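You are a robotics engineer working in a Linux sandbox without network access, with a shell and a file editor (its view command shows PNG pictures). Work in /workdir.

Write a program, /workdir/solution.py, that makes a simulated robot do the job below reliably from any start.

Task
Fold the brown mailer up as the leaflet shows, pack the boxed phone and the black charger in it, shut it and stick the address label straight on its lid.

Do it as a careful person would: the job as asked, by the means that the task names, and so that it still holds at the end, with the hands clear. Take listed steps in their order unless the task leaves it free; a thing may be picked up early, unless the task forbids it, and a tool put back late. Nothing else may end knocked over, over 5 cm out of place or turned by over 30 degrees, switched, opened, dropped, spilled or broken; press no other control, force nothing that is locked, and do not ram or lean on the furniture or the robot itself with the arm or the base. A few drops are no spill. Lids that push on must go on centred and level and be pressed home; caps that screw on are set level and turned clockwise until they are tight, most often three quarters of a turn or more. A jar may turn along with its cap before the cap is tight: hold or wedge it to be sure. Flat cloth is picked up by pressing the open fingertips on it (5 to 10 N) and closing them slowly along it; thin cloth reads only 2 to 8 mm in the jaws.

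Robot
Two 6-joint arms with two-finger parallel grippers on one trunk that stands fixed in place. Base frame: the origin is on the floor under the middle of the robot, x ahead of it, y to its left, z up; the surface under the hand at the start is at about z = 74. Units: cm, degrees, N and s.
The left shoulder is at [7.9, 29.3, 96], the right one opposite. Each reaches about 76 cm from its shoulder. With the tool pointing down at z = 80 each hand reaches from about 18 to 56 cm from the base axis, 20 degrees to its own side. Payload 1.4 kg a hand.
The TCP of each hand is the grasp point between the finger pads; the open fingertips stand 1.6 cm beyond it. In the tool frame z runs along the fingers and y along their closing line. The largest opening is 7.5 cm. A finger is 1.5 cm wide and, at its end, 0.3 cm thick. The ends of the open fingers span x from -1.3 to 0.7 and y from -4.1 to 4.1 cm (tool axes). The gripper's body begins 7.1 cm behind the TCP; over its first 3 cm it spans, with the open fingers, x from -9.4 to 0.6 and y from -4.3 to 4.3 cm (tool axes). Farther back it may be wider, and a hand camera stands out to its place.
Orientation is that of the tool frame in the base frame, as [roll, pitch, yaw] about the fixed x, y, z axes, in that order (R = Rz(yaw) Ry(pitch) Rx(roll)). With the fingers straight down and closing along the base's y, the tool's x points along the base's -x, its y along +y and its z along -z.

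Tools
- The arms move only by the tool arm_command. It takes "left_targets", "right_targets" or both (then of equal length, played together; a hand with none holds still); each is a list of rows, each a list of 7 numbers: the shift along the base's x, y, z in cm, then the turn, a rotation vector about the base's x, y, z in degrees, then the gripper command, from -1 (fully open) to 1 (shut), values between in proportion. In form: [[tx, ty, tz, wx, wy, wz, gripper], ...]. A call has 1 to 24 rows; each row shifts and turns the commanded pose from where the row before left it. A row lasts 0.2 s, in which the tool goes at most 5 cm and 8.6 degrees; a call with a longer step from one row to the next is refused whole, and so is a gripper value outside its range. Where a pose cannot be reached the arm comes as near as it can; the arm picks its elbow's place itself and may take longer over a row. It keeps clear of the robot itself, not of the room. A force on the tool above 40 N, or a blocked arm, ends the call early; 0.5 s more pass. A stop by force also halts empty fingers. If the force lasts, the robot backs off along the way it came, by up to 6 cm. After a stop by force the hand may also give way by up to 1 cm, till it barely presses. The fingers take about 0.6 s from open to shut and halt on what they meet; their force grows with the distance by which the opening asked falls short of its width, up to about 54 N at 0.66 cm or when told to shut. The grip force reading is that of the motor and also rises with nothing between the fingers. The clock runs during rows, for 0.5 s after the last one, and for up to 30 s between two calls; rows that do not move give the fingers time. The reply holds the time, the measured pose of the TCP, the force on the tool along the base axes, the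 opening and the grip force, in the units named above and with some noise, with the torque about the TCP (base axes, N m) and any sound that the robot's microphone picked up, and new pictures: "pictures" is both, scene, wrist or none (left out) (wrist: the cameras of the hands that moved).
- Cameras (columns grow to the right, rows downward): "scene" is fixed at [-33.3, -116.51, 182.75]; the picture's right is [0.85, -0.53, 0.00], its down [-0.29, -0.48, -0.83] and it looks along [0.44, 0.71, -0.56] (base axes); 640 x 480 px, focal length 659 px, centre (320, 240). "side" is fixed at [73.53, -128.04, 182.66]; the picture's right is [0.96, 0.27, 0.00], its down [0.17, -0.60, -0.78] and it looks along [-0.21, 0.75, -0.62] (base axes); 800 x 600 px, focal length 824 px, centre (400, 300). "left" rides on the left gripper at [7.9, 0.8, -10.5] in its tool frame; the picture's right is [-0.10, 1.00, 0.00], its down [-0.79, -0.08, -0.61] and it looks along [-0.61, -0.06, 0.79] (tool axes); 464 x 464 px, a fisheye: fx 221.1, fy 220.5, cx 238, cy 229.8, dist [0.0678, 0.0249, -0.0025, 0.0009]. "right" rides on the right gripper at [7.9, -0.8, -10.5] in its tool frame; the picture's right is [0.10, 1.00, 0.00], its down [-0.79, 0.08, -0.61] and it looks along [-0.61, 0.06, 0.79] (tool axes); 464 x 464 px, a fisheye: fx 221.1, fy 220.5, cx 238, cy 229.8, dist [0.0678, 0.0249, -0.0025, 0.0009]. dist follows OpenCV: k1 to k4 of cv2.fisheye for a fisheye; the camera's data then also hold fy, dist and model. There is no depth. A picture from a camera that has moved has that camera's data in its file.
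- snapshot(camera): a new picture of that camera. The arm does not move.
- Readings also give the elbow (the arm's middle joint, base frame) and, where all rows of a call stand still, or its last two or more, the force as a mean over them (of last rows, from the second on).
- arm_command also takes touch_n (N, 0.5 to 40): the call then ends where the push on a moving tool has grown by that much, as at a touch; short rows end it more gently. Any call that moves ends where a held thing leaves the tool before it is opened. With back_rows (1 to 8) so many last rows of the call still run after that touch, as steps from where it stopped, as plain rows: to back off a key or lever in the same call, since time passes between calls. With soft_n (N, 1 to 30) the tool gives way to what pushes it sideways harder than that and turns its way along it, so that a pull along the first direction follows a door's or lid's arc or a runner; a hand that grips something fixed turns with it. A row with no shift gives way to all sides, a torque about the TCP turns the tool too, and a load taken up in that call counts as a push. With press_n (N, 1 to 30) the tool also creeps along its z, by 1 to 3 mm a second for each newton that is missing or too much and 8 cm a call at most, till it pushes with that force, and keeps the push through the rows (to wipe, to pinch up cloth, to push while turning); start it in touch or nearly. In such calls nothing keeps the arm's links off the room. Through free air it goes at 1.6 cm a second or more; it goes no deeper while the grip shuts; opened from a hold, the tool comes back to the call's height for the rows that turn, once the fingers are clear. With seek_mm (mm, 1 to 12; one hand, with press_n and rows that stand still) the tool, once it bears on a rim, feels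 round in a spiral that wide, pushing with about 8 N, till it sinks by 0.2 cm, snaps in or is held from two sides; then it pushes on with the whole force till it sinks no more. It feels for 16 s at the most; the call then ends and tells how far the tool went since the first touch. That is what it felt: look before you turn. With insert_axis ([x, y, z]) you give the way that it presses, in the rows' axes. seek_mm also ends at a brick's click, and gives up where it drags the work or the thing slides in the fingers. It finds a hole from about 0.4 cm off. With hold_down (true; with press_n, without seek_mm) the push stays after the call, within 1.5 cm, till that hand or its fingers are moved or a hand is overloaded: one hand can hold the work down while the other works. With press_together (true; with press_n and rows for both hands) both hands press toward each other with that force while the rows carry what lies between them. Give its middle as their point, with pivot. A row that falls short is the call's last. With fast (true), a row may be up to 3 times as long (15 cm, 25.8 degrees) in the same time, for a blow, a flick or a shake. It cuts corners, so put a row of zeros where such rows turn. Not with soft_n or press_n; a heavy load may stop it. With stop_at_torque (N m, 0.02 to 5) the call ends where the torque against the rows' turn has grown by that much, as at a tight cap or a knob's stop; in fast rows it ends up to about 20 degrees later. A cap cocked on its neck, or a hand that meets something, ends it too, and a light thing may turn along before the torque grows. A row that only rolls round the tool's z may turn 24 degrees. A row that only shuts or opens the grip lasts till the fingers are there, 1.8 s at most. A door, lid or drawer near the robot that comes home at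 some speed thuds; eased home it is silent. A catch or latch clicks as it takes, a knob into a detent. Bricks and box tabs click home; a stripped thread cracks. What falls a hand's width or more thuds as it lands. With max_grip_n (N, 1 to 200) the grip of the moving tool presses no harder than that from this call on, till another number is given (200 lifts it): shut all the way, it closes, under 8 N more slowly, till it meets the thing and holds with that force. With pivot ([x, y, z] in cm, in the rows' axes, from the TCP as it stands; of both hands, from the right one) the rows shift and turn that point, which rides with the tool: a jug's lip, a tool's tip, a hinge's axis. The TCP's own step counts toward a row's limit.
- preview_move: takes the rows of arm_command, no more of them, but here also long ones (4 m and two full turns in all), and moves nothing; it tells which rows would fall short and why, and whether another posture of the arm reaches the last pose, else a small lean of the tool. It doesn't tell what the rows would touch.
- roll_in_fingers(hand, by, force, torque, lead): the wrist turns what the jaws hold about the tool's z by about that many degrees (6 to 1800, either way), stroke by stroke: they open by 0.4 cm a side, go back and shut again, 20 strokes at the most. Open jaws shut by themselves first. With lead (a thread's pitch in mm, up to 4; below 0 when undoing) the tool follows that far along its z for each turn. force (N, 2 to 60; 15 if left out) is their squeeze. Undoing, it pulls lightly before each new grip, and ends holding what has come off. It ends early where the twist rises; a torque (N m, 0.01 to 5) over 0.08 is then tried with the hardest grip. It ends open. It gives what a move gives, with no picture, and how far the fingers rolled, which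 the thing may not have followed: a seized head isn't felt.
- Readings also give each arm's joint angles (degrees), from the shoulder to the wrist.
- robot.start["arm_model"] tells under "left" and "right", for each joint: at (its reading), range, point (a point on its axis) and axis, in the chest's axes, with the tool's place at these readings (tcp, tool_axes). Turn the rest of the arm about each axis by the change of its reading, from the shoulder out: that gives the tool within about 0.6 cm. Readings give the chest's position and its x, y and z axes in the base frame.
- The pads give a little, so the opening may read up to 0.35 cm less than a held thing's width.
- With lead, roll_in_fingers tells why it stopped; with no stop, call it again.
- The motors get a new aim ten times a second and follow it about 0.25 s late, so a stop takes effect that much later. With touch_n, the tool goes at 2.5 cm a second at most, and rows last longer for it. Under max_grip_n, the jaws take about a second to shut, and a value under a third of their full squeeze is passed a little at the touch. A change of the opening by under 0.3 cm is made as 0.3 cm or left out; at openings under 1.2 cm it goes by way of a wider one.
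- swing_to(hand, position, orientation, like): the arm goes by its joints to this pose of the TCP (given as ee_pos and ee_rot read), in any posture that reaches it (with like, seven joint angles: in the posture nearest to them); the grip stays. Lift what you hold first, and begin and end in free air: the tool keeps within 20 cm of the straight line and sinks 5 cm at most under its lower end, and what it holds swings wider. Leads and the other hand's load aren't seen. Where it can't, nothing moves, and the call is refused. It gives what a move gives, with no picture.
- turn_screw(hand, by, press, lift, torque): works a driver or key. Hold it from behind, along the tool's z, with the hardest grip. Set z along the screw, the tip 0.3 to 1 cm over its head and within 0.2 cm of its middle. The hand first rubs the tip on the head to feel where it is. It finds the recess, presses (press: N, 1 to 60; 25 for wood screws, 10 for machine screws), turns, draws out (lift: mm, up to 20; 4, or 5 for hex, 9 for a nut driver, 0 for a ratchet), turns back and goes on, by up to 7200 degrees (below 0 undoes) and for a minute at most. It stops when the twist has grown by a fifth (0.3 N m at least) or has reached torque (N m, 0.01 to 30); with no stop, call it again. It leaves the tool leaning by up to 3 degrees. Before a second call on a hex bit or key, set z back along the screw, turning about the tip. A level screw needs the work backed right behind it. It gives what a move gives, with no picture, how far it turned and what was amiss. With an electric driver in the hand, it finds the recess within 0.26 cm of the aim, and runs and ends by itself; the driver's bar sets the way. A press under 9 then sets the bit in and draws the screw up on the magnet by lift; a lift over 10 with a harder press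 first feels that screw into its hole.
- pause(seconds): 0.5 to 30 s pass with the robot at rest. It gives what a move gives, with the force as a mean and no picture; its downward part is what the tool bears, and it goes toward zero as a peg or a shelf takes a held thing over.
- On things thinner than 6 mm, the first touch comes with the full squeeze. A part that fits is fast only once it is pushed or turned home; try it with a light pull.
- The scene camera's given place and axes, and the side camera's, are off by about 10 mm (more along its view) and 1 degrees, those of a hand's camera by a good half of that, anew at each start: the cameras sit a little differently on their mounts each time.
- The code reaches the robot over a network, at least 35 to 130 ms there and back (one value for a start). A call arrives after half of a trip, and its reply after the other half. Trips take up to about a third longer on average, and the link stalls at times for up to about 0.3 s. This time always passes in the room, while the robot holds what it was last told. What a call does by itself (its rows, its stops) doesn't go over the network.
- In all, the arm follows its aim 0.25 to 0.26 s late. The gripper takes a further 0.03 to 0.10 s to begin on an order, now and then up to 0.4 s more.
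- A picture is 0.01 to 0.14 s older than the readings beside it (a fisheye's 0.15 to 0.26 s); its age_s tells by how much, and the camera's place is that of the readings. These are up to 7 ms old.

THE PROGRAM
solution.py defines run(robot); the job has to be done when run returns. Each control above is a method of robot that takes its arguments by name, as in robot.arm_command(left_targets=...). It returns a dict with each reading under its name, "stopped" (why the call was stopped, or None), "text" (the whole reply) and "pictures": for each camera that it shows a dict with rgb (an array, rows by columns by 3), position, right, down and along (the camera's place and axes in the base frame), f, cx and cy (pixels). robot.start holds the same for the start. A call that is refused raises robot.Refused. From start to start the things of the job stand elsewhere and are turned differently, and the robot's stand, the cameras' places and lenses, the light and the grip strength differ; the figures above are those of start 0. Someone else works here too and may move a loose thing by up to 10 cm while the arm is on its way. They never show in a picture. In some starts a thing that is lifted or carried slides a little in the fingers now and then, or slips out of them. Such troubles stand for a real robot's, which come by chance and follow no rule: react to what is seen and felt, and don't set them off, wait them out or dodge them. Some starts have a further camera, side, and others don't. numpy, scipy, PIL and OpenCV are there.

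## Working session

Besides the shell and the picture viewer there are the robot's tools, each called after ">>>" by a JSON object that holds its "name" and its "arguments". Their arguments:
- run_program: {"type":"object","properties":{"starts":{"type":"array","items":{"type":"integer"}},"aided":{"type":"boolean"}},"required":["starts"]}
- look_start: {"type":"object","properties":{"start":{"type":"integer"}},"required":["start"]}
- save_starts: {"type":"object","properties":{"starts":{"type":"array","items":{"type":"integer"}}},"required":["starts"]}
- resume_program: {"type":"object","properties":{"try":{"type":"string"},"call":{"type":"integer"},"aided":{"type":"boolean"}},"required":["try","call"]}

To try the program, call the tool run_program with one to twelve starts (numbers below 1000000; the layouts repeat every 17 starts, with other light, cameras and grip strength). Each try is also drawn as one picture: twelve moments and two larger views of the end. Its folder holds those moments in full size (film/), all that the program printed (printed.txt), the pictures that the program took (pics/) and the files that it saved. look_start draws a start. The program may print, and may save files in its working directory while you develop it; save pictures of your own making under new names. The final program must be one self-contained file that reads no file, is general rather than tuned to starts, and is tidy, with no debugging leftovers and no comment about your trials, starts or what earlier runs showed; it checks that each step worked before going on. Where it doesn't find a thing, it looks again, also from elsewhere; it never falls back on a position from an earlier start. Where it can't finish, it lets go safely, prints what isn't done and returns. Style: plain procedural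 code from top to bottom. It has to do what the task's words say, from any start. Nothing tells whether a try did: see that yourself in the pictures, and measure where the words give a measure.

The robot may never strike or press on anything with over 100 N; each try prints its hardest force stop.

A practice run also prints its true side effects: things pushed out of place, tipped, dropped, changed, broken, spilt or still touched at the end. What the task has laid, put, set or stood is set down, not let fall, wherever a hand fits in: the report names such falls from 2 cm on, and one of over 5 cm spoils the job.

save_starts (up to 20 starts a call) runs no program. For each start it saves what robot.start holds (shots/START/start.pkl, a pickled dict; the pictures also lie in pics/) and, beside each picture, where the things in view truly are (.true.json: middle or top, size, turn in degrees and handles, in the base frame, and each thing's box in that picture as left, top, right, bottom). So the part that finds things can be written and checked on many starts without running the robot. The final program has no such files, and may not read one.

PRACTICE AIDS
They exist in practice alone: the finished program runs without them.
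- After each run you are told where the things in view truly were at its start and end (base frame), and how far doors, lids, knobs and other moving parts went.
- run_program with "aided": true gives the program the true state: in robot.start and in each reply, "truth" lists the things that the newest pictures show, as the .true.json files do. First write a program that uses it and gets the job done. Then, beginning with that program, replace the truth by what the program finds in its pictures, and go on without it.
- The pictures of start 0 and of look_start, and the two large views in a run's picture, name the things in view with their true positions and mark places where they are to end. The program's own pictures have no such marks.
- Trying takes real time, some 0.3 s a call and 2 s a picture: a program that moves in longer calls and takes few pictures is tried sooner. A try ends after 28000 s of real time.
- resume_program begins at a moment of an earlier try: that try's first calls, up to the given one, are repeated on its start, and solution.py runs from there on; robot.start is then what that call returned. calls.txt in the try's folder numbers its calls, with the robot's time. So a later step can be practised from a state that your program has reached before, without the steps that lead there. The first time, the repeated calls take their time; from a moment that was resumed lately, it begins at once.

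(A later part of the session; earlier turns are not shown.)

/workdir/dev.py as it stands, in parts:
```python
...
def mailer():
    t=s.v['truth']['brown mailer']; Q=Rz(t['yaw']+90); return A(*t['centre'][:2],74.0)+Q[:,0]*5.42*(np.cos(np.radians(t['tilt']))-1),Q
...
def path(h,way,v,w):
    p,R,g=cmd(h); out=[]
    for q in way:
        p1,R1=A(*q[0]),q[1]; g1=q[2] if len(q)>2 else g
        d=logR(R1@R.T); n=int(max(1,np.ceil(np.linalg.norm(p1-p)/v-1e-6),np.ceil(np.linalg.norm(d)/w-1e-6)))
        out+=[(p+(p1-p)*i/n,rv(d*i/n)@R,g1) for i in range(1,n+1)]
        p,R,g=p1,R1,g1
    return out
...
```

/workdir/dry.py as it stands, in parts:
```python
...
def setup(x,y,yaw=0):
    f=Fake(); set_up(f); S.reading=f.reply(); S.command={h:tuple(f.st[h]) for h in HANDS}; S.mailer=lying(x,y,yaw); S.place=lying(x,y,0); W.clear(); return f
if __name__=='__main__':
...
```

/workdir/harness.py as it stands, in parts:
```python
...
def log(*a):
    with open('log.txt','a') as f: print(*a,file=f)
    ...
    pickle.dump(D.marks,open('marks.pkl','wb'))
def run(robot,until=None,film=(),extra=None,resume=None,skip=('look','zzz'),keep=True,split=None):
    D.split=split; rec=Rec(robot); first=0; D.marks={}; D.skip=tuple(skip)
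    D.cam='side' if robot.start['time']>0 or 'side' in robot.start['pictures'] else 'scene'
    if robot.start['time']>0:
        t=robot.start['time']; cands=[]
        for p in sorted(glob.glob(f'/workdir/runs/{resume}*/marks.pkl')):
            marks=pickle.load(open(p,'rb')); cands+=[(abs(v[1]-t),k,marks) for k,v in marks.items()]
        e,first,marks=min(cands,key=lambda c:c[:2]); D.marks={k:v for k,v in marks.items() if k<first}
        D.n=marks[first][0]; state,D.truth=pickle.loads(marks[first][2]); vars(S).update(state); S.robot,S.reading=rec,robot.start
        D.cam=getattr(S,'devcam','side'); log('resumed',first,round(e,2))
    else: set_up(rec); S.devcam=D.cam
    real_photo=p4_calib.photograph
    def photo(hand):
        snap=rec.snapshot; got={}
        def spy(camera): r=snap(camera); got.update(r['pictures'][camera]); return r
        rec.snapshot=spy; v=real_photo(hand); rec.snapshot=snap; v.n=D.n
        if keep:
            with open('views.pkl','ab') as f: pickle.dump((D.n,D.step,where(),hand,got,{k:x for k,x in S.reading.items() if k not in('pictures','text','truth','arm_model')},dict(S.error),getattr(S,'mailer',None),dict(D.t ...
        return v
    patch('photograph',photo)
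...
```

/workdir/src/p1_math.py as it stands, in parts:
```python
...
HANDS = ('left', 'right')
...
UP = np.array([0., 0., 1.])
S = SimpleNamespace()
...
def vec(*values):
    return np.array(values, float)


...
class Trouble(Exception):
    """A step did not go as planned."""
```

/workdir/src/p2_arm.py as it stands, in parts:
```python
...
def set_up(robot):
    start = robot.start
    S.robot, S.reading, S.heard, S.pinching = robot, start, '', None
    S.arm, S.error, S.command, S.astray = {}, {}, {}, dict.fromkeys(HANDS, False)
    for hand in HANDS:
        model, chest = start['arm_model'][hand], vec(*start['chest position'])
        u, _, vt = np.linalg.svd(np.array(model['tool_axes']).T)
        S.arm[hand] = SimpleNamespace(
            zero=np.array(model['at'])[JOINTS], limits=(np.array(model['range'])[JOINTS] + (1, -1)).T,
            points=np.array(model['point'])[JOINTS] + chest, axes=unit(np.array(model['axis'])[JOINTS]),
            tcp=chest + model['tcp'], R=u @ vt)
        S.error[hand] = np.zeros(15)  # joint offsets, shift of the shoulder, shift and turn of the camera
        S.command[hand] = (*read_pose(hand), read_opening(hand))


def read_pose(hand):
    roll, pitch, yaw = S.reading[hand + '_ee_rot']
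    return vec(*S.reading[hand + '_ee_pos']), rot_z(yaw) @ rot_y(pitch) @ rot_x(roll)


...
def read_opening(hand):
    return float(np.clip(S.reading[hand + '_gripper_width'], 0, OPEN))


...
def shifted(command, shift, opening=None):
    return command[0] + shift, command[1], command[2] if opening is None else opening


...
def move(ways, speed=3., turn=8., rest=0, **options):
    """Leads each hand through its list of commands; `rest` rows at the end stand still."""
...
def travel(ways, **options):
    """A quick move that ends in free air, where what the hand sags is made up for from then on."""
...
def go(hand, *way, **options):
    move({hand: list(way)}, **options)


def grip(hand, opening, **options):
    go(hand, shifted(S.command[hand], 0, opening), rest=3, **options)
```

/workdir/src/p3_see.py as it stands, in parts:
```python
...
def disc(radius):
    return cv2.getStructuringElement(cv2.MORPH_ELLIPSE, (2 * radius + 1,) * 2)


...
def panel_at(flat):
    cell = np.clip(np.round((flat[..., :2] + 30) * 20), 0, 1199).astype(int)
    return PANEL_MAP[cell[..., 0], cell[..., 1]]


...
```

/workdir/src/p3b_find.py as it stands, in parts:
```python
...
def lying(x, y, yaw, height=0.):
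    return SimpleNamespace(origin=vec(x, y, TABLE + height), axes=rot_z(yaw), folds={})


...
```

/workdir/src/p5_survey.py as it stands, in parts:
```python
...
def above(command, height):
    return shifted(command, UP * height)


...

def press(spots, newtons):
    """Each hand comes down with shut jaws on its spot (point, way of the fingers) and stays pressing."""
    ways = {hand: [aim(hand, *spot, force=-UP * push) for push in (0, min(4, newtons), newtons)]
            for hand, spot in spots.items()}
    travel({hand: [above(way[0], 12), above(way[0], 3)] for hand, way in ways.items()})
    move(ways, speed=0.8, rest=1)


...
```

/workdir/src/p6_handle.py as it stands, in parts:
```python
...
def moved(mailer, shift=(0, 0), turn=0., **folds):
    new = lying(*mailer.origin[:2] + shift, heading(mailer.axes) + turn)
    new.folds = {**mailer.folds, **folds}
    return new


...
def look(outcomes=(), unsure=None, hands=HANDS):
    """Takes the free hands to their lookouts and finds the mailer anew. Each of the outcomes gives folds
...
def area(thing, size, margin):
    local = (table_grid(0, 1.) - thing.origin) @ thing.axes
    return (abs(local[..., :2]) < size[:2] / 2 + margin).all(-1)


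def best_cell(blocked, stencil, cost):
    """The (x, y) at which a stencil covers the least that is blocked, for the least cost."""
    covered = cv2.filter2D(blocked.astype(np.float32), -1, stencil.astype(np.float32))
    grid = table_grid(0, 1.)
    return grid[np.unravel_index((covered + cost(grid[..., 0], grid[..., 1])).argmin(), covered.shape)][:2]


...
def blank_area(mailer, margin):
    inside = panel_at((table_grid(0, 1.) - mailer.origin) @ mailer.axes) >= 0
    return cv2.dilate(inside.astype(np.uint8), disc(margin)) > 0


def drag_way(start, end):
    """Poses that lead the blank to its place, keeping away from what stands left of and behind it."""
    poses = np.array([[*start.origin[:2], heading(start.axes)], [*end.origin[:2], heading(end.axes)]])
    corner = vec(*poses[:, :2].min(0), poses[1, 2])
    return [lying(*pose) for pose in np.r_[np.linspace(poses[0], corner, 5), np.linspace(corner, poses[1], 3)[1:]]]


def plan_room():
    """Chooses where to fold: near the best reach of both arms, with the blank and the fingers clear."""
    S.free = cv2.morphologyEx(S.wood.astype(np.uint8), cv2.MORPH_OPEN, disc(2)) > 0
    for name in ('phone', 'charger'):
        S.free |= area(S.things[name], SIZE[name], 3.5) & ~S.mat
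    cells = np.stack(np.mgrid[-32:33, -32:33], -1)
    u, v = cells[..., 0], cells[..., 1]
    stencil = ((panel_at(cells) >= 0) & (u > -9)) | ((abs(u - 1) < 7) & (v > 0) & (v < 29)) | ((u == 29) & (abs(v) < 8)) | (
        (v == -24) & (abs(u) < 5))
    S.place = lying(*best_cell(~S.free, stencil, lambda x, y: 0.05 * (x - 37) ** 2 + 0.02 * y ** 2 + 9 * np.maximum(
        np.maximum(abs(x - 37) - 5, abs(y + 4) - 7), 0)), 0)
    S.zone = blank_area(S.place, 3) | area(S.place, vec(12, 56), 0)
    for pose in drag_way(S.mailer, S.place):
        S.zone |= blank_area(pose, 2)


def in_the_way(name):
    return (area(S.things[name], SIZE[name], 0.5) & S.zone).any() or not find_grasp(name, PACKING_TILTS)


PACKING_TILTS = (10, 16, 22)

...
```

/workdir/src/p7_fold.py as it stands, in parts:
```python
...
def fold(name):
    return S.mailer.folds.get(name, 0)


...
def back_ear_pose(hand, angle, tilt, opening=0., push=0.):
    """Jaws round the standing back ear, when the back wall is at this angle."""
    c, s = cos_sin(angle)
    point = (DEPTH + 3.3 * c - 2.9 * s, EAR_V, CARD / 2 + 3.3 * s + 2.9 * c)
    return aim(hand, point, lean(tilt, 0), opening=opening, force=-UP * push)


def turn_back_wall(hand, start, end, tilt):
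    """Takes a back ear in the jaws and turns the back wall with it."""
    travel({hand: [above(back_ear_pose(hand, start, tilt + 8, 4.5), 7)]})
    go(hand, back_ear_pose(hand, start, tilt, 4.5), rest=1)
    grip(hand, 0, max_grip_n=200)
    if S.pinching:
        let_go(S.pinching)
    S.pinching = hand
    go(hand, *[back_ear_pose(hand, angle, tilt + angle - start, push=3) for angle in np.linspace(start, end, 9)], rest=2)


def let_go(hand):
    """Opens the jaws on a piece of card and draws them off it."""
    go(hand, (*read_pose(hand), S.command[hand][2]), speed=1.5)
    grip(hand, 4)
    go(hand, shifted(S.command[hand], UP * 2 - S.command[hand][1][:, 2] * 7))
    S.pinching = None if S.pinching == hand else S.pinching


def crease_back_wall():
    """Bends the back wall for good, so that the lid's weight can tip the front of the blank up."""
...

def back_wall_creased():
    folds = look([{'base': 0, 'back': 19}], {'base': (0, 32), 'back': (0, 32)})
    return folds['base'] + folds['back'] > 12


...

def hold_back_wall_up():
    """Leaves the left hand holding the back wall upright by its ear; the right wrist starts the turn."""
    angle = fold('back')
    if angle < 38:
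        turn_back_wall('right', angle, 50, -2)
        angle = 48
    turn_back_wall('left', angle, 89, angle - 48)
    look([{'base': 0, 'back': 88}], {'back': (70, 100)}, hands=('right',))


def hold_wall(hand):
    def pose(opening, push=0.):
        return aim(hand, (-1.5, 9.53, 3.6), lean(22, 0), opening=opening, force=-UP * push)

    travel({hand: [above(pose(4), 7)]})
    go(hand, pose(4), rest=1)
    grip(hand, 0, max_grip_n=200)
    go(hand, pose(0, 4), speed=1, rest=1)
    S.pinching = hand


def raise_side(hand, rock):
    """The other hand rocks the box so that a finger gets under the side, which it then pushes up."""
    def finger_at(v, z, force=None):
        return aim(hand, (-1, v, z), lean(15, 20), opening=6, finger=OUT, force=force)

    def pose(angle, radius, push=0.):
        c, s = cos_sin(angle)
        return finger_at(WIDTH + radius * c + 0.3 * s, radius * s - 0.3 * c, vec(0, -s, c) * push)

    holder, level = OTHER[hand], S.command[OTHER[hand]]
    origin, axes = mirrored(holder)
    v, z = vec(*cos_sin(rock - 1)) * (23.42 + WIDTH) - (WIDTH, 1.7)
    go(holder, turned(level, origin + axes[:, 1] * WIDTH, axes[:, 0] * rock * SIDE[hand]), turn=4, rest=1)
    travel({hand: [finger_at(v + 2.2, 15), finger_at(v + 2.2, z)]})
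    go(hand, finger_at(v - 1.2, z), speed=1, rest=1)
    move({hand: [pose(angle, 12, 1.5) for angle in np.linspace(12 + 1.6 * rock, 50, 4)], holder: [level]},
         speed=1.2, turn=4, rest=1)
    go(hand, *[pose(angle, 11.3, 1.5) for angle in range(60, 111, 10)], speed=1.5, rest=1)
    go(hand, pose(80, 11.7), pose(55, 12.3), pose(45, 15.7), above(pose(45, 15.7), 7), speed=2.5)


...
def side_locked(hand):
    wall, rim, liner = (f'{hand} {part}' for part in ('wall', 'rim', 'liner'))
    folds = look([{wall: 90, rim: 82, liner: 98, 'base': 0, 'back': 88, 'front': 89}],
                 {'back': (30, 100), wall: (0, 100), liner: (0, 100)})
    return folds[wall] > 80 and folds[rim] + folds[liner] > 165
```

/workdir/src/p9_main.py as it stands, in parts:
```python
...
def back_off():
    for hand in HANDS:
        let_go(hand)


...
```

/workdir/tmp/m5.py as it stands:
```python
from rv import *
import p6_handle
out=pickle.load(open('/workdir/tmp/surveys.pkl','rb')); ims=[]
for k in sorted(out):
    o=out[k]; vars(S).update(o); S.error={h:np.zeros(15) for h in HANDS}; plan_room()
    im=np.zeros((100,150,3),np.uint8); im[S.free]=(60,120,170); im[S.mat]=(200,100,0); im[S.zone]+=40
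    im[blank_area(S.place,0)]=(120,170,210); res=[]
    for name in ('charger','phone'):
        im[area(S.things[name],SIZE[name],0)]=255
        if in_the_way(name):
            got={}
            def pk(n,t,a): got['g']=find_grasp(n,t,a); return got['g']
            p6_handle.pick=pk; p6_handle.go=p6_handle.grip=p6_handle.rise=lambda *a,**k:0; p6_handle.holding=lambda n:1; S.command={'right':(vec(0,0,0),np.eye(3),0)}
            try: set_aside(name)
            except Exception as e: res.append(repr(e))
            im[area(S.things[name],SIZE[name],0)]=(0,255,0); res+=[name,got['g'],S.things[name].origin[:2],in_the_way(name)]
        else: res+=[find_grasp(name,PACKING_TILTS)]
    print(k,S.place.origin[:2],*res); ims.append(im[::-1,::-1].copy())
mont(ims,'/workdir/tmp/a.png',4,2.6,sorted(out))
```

```bash
cd /workdir; python - <<'E'
p='src/p7_fold.py'; s=open(p).read()
a=s.index('def turn_back_wall'); b=s.index('def back_wall_creased')
s=s[:a]+'''def take_back_ear(hand, angle, tilt):
    travel({hand: [above(back_ear_pose(hand, angle, tilt + 8, 4.5), 7)]})
    go(hand, back_ear_pose(hand, angle, tilt, 4.5), rest=1)
    grip(hand, 0, max_grip_n=200)
    if read_opening(hand) < 0.08:
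        raise Trouble(f'the {hand} back ear is not in the fingers')


def turn_back_wall(hand, angles, upright, push=3.):
    """Turns the back wall by the ear in the jaws; the fingers point straight down at the angle `upright`."""
    go(hand, *[back_ear_pose(hand, angle, angle - upright, push=push) for angle in angles], rest=2)


def crease_back_wall():
    """Bends the back wall for good, so that the lid's weight can tip the front of the blank up."""
    start = fold('back')
    take_back_ear('right', start, 1)
    turn_back_wall('right', np.linspace(start, start + 54 - fold('base'), 9), start - 1)
    turn_back_wall('right', start + vec(45, 36, 27, 19), start - 1, 1)
    let_go('right')


'''+s[b:]
a=s.index('def hold_back_wall_up'); b=s.index('def hold_wall')
s=s[:a]+'''def hold_back_wall_up():
    """Leaves the left hand holding the back wall upright by its ear. The right wrist starts the turn,
    and while both hands hold, they slide the box to where its sides have room."""
    start = fold('back')
    take_back_ear('right', start, -2)
    turn_back_wall('right', np.linspace(start, 50, 9), start + 2)
    take_back_ear('left', 50, 2)
    S.mailer = moved(S.side_place, **{**S.mailer.folds, 'base': 0, 'back': 50})
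    move({'right': [back_ear_pose('right', 50, 48 - start, push=2)], 'left': [back_ear_pose('left', 50, 2, push=2)]},
         speed=1.2, turn=3, rest=1)
    let_go('right')
    turn_back_wall('left', np.linspace(50, 88, 7), 48)
    look([{'back': 88}], {'back': (70, 100)}, hands=('right',))


'''+s[b:]
s=s.replace('''    go(hand, pose(0, 4), speed=1, rest=1)
    S.pinching = hand
''','''    go(hand, pose(0, 4), speed=1, rest=1)
''')
s=s.replace('''    go(hand, *[pose(angle, 11.3, 1.5) for angle in range(60, 111, 10)], speed=1.5, rest=1)
    go(hand, pose(80, 11.7), pose(55, 12.3), pose(45, 15.7), above(pose(45, 15.7), 7), speed=2.5)
''','''    go(hand, *[pose(angle, 11.3, 1.5) for angle in range(60, 101, 10)], speed=1.5, rest=1)
    go(hand, pose(80, 11.7), pose(55, 12.3), pose(45, 15.7), above(pose(45, 15.7), 3), speed=2.5)
    name = hand + ' wall'
    if look([{name: 42}], {name: (0, 70)}, hands=(hand,))[name] < 25:
        raise Trouble(f'the {hand} side did not stay up')
''')
s=s.replace('''    folds = look([{wall: 90, rim: 82, liner: 98, 'base': 0, 'back': 88, 'front': 89}],
                 {'back': (30, 100), wall: (0, 100), liner: (0, 100)})''','''    fallen = {'base': 43, 'back': 0} if hand == 'right' else {}
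    folds = look([{wall: 90, rim: 82, liner: 98, 'base': 0, 'back': 88, 'front': 89}, fallen,
                  {**fallen, wall: 48, rim: 40, liner: 48}], {wall: (0, 100), rim: (0, 100), liner: (0, 100)})''')
open(p,'w').write(s)

p='src/p5_survey.py'; s=open(p).read()
s=s.replace('''def press(spots, newtons):''','''def let_go(hand):
    """Eases off, opens the jaws if there is card in them and draws them back."""
    go(hand, (*read_pose(hand), S.command[hand][2]), speed=1.5)
    if 0.08 < read_opening(hand) < 4:
        grip(hand, 4)
    go(hand, shifted(S.command[hand], UP * 2 - S.command[hand][1][:, 2] * 7))


def press(spots, newtons):''')
open(p,'w').write(s)
p='src/p2_arm.py'; s=open(p).read()
s=s.replace("S.robot, S.reading, S.heard, S.pinching = robot, start, '', None","S.robot, S.reading, S.heard = robot, start, ''")
open(p,'w').write(s)

p='src/p6_handle.py'; s=open(p).read()
a=s.index('def plan_room'); b=s.index('def in_the_way')
s=s[:a]+'''def plan_room():
    """Chooses where to fold, near the best reach of both arms: one place for the flat blank and one
    for the box once its lid is up."""
    S.free = cv2.morphologyEx(S.wood.astype(np.uint8), cv2.MORPH_OPEN, disc(2)) > 0
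    for name in ('phone', 'charger'):
        S.free |= area(S.things[name], SIZE[name], 3.5) & ~S.mat
    S.free &= ~area(S.things['label'], SIZE['label'], 0.5)
    cells = np.stack(np.mgrid[-32:33, -32:33], -1)
    u, v = cells[..., 0], cells[..., 1]
    S.side_place = lying(*best_cell(~S.free, (abs(u) < 8) & (abs(v - 1) < 26), lambda x, y: (
        0.3 * (x - 38) ** 2 + 0.02 * y ** 2 + 9 * np.maximum(np.maximum(abs(x - 39) - 3, abs(y + 4) - 7), 0))), 0)
    blank = cv2.dilate((panel_at(cells) >= 0).astype(np.uint8), disc(1)) * (u > -9)
    S.place = lying(*best_cell(~S.free, blank | ((abs(u - 10) < 7) & (v > 0) & (v < 22)), lambda x, y: (
        0.05 * (x - 37) ** 2 + 0.05 * (y - S.side_place.origin[1]) ** 2
        + 9 * np.maximum(np.maximum(abs(x - 37) - 5, abs(y + 4) - 7), 0))), 0)
    S.zone = blank_area(S.place, 3) | area(S.side_place, vec(14, 54), 0)
    for pose in drag_way(S.mailer, S.place):
        S.zone |= blank_area(pose, 2)


'''+s[b:]
open(p,'w').write(s)

p='src/p9_main.py'; s=open(p).read()
s=s.replace('''    for hand in HANDS:
        let_go(hand)
''','''    for hand in sorted(HANDS, key=read_opening, reverse=True):
        let_go(hand)
''')
open(p,'w').write(s)
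s=open('tmp/m5.py').read().replace("print(k,S.place.origin[:2],*res)","print(k,S.place.origin[:2],S.side_place.origin[:2],*res)")
open('tmp/m5.py','w').write(s)
s=open('dry.py').read().replace("S.place=lying(x,y,0);","S.place=lying(x,y,0); S.side_place=lying(max(x,37),y,0); f.held=.2;")
open('dry.py','w').write(s)
E
cd tmp; python m5.py; cd ..; python dry.py 9 10 33.7,-2.1,-7 37,3,0 33,-8,5 42,-10,0
```

```text
0 [36.  0.] [38.  0.] charger (180, 12, 0) [ 50. -25.] False (0, 10, 0)
1 [37.  0.] [38.  0.] (0, 10, 0) phone (0, 42, 0) [ 41. -36.] False
2 [34. -6.] [38. -6.] charger (0, 0, 0) [ 35. -36.] False phone (180, 12, 0) [ 48. -37.] False
3 [34.  0.] [38.  0.] charger (180, 12, 0) [ 44. -30.] False (0, 10, 0)
4 [32. -7.] [38.  0.] charger (0, 12, 0) [ 48. -28.] False phone (0, 12, 0) [ 53. -37.] False
5 [34.  0.] [38.  0.] (0, 10, 0) phone (0, 12, 0) [ 47. -31.] False
8 [39.  0.] [38.  0.] (0, 10, 0) (0, 10, 0)
11 [38.  0.] [38.  0.] (0, 10, 0) phone (0, 36, 0) [ 37. -31.] False
14 [37.  0.] [38.  0.] charger (0, 12, 0) [ 50. -23.] False phone (0, 24, 0) [ 34. -31.] False
16 [37.  0.] [38.  0.] (180, 10, 0) (0, 10, 0)
33.7,-2.1,-7 
37,3,0 
33,-8,5 
42,-10,0 back_ear_pose:45 l lean 2.8
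```

View /workdir/tmp/a.png

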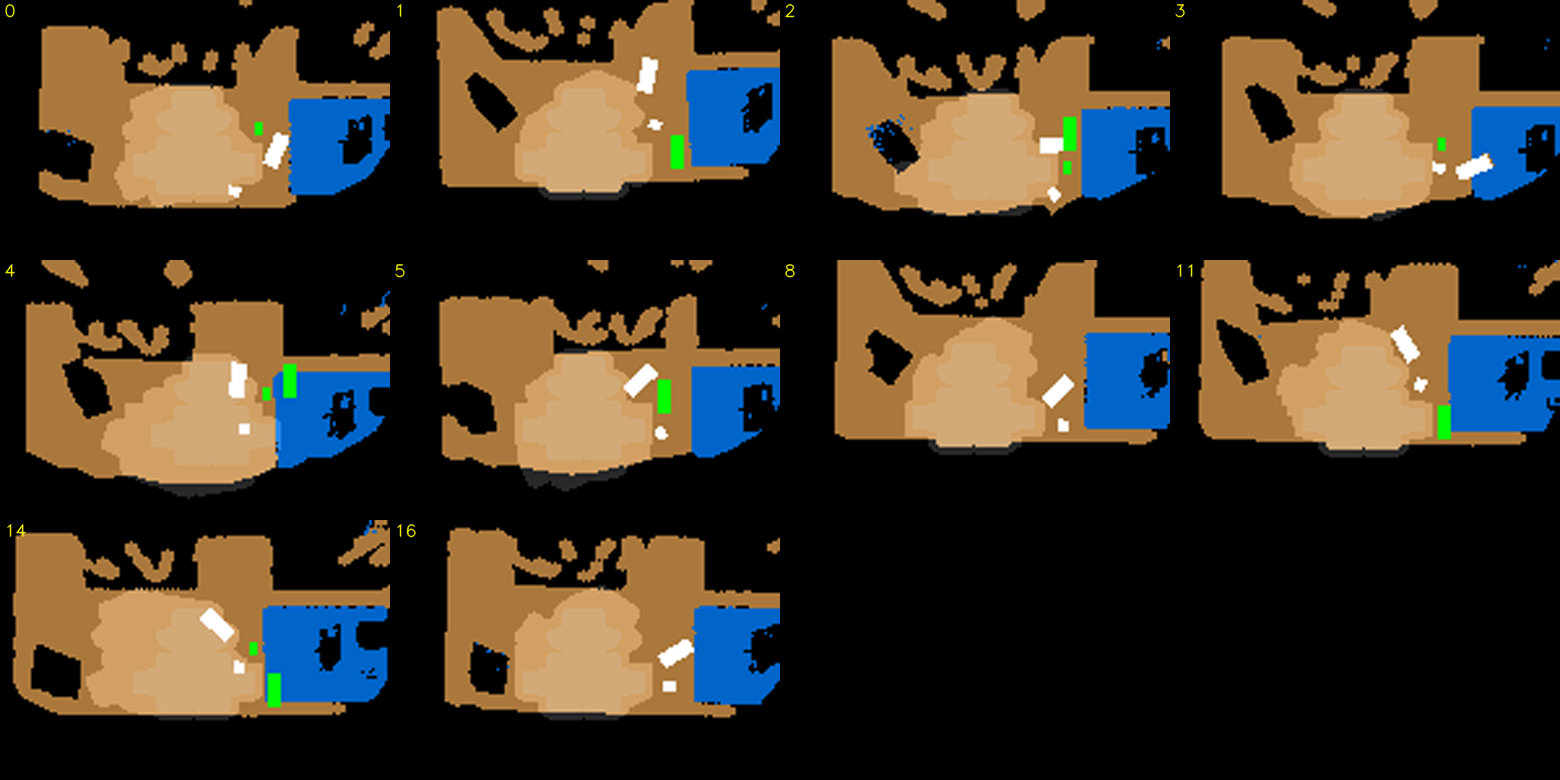

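```bash
cd /workdir; sed -i "s/keep=True,split=None):/keep=True,split=None,pre=None):/; s/^    real_photo=p4_calib.photograph/    if pre: pre()\n    real_photo=p4_calib.photograph/" harness.py
cat > solution.py <<'E'
import sys; sys.path.insert(0,'/workdir')
import harness
from harness import *
def pre(): S.side_place=lying(38,-3.5,0)
def run(robot): harness.run(robot, until=10, film=(9,10), resume='088_start19', pre=pre)
E
cat > tmp/g.sh <<'E'
#!/bin/bash
# g.sh RUN from to : compact film log
sed 's/  */ /g; s/\[ /[/g; s/ [a-z_]*:[0-9]*>/ /; s/(row [0-9]*: the arm would/(/' /workdir/runs/$1*/log.txt | sed -n ${2:-1},${3:-999}p | cut -c1-${4:-220}
E
chmod +x tmp/g.sh
```

```text
(no output)
```

>>> {"name": "resume_program", "arguments": {"try": "088_start19", "call": 355, "aided": true}}

```text
start 19: the program ran to its end; ended at 686 s after 171 calls; force stops 0; side effects: none; picture: runs/091_start19/film.png
truly, at the start (base frame, cm): brown mailer middle [29.8, 4.7, 74.1], turned -93.0 degrees; boxed phone middle [43.1, -32.0, 74.8], turned 93.0 degrees; brown mailer inside top [30.2, 4.7, 74.3], turned -93.0 degrees; black charger middle [24.7, -30.6, 75.0], turned 38.0 degrees; address label middle [39.6, 27.2, 81.5], turned -55.0 degrees; brown mailer right inner wall middle [28.8, -15.5, 74.1], turned to 0.0 degrees (shut 90.0, open 0.0); brown mailer right wall top middle [29.0, -12.0, 74.1], turned to 0.0 degrees (shut 90.0, open 0.0); brown mailer right back ear middle [37.7, -7.6, 74.1], turned to 0.0 degrees (shut 90.0, open 0.0); brown mailer front wall middle [21.1, 5.1, 74.1], turned to 0.0 degrees (shut 90.0, open 0.0); brown mailer right outer wall middle [29.2, -8.4, 74.1], turned to -0.0 degrees (shut 90.0, open 0.0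); brown mailer right lid wing middle [46.4, -7.2, 74.1], turned to 0.0 degrees (shut 90.0, open 0.0); brown mailer left front ear middle [21.8, 17.0, 74.1], turned to -0.0 degrees (shut 90.0, open 0.0); brown mailer left outer wall middle [30.4, 17.8, 74.1], turned to -0.0 degrees (shut 90.0, open 0.0); brown mailer back wall middle [38.4, 4.3, 74.1], turned to -0.0 degrees (shut 90.0, open 0.0); brown mailer right front ear middle [20.7, -6.8, 74.1], turned to -0.0 degrees (shut 90.0, open 0.0); brown mailer left wall top middle [30.5, 21.4, 74.1], turned to 0.0 degrees (shut 90.0, open 0.0)
truly, at the end (base frame, cm): brown mailer middle [38.3, -3.4, 76.3], turned -90.0 degrees; boxed phone middle [47.6, -31.1, 74.8], turned 0.0 degrees; brown mailer inside top [38.7, -3.5, 76.3], turned -90.0 degrees; black charger middle [36.0, -34.0, 75.0], turned 3.0 degrees; address label middle [39.6, 27.2, 81.5], turned -55.0 degrees; brown mailer right wall top middle [40.3, -17.4, 81.2], turned to 37.9 degrees (shut 90.0, open 0.0); brown mailer right inner wall middle [40.8, -14.5, 82.5], turned to 71.8 degrees (shut 90.0, open 0.0); brown mailer right front ear middle [36.2, -13.1, 80.9], turned to 86.3 degrees (shut 90.0, open 0.0); brown mailer left front ear middle [36.3, 5.7, 80.9], turned to 98.2 degrees (shut 90.0, open 0.0); brown mailer right outer wall middle [39.2, -15.4, 78.6], turned to 50.5 degrees (shut 90.0, open 0.0); brown mailer left inner wall middle [38.4, 16.8, 76.4], turned to 0.1 degrees (shut 90.0, open 0.0); brown mailer left wall top middle [38.4, 13.2, 76.4], turned to 0.5 degrees (shut 90.0, open 0.0); brown mailer left outer wall middle [38.4, 9.6, 76.3], turned to 0.4 degrees (shut 90.0, open 0.0); brown mailer right back ear middle [45.3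, -13.0, 77.4], turned to 90.0 degrees (shut 90.0, open 0.0); brown mailer left back ear middle [45.4, 6.0, 77.5], turned to 90.8 degrees (shut 90.0, open 0.0); label feeder middle [42.6, 29.3, 77.7], turned -55.0 degrees
truly, parts that move: brown mailer right inner wall turns from 90 (shut) to 0 (open) degrees: 0 at the start, -2.2 to 123.5 on the way, 71.8 at the end; brown mailer right wall top turns from 90 (shut) to 0 (open) degrees: 0 at the start, 0 to 70 on the way, 37.9 at the end; brown mailer right back ear turns from 90 (shut) to 0 (open) degrees: 0 at the start, 0 to 97.8 on the way, 90 at the end; brown mailer front wall turns from 90 (shut) to 0 (open) degrees: 0 at the start, 0 to 79.3 on the way, 79.3 at the end; brown mailer right outer wall turns from 90 (shut) to 0 (open) degrees: -0 at the start, -0.4 to 90.6 on the way, 50.5 at the end; brown mailer right lid wing turns from 90 (shut) to 0 (open) degrees: 0 at the start, 0 to 0.5 on the way, 0.4 at the end; brown mailer left front ear turns from 90 (shut) to 0 (open) degrees: -0 at the start, -0 to 98.6 on the way, 98.2 at the end; brown mailer left outer wall turns from 90 (shut) to 0 (open) degrees: -0 at the start, -0 to 7.2 on the way, 0.4 at the end
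TROUBLE roll the right side in the mailer was not found
end roll the right side in M(38.3,-3.4,0,t23) bw=42 fw=79 l=-6 lbe=91 lfe=98 rbe=90 rfe=86 riw=72 row=50 rwt=38
```

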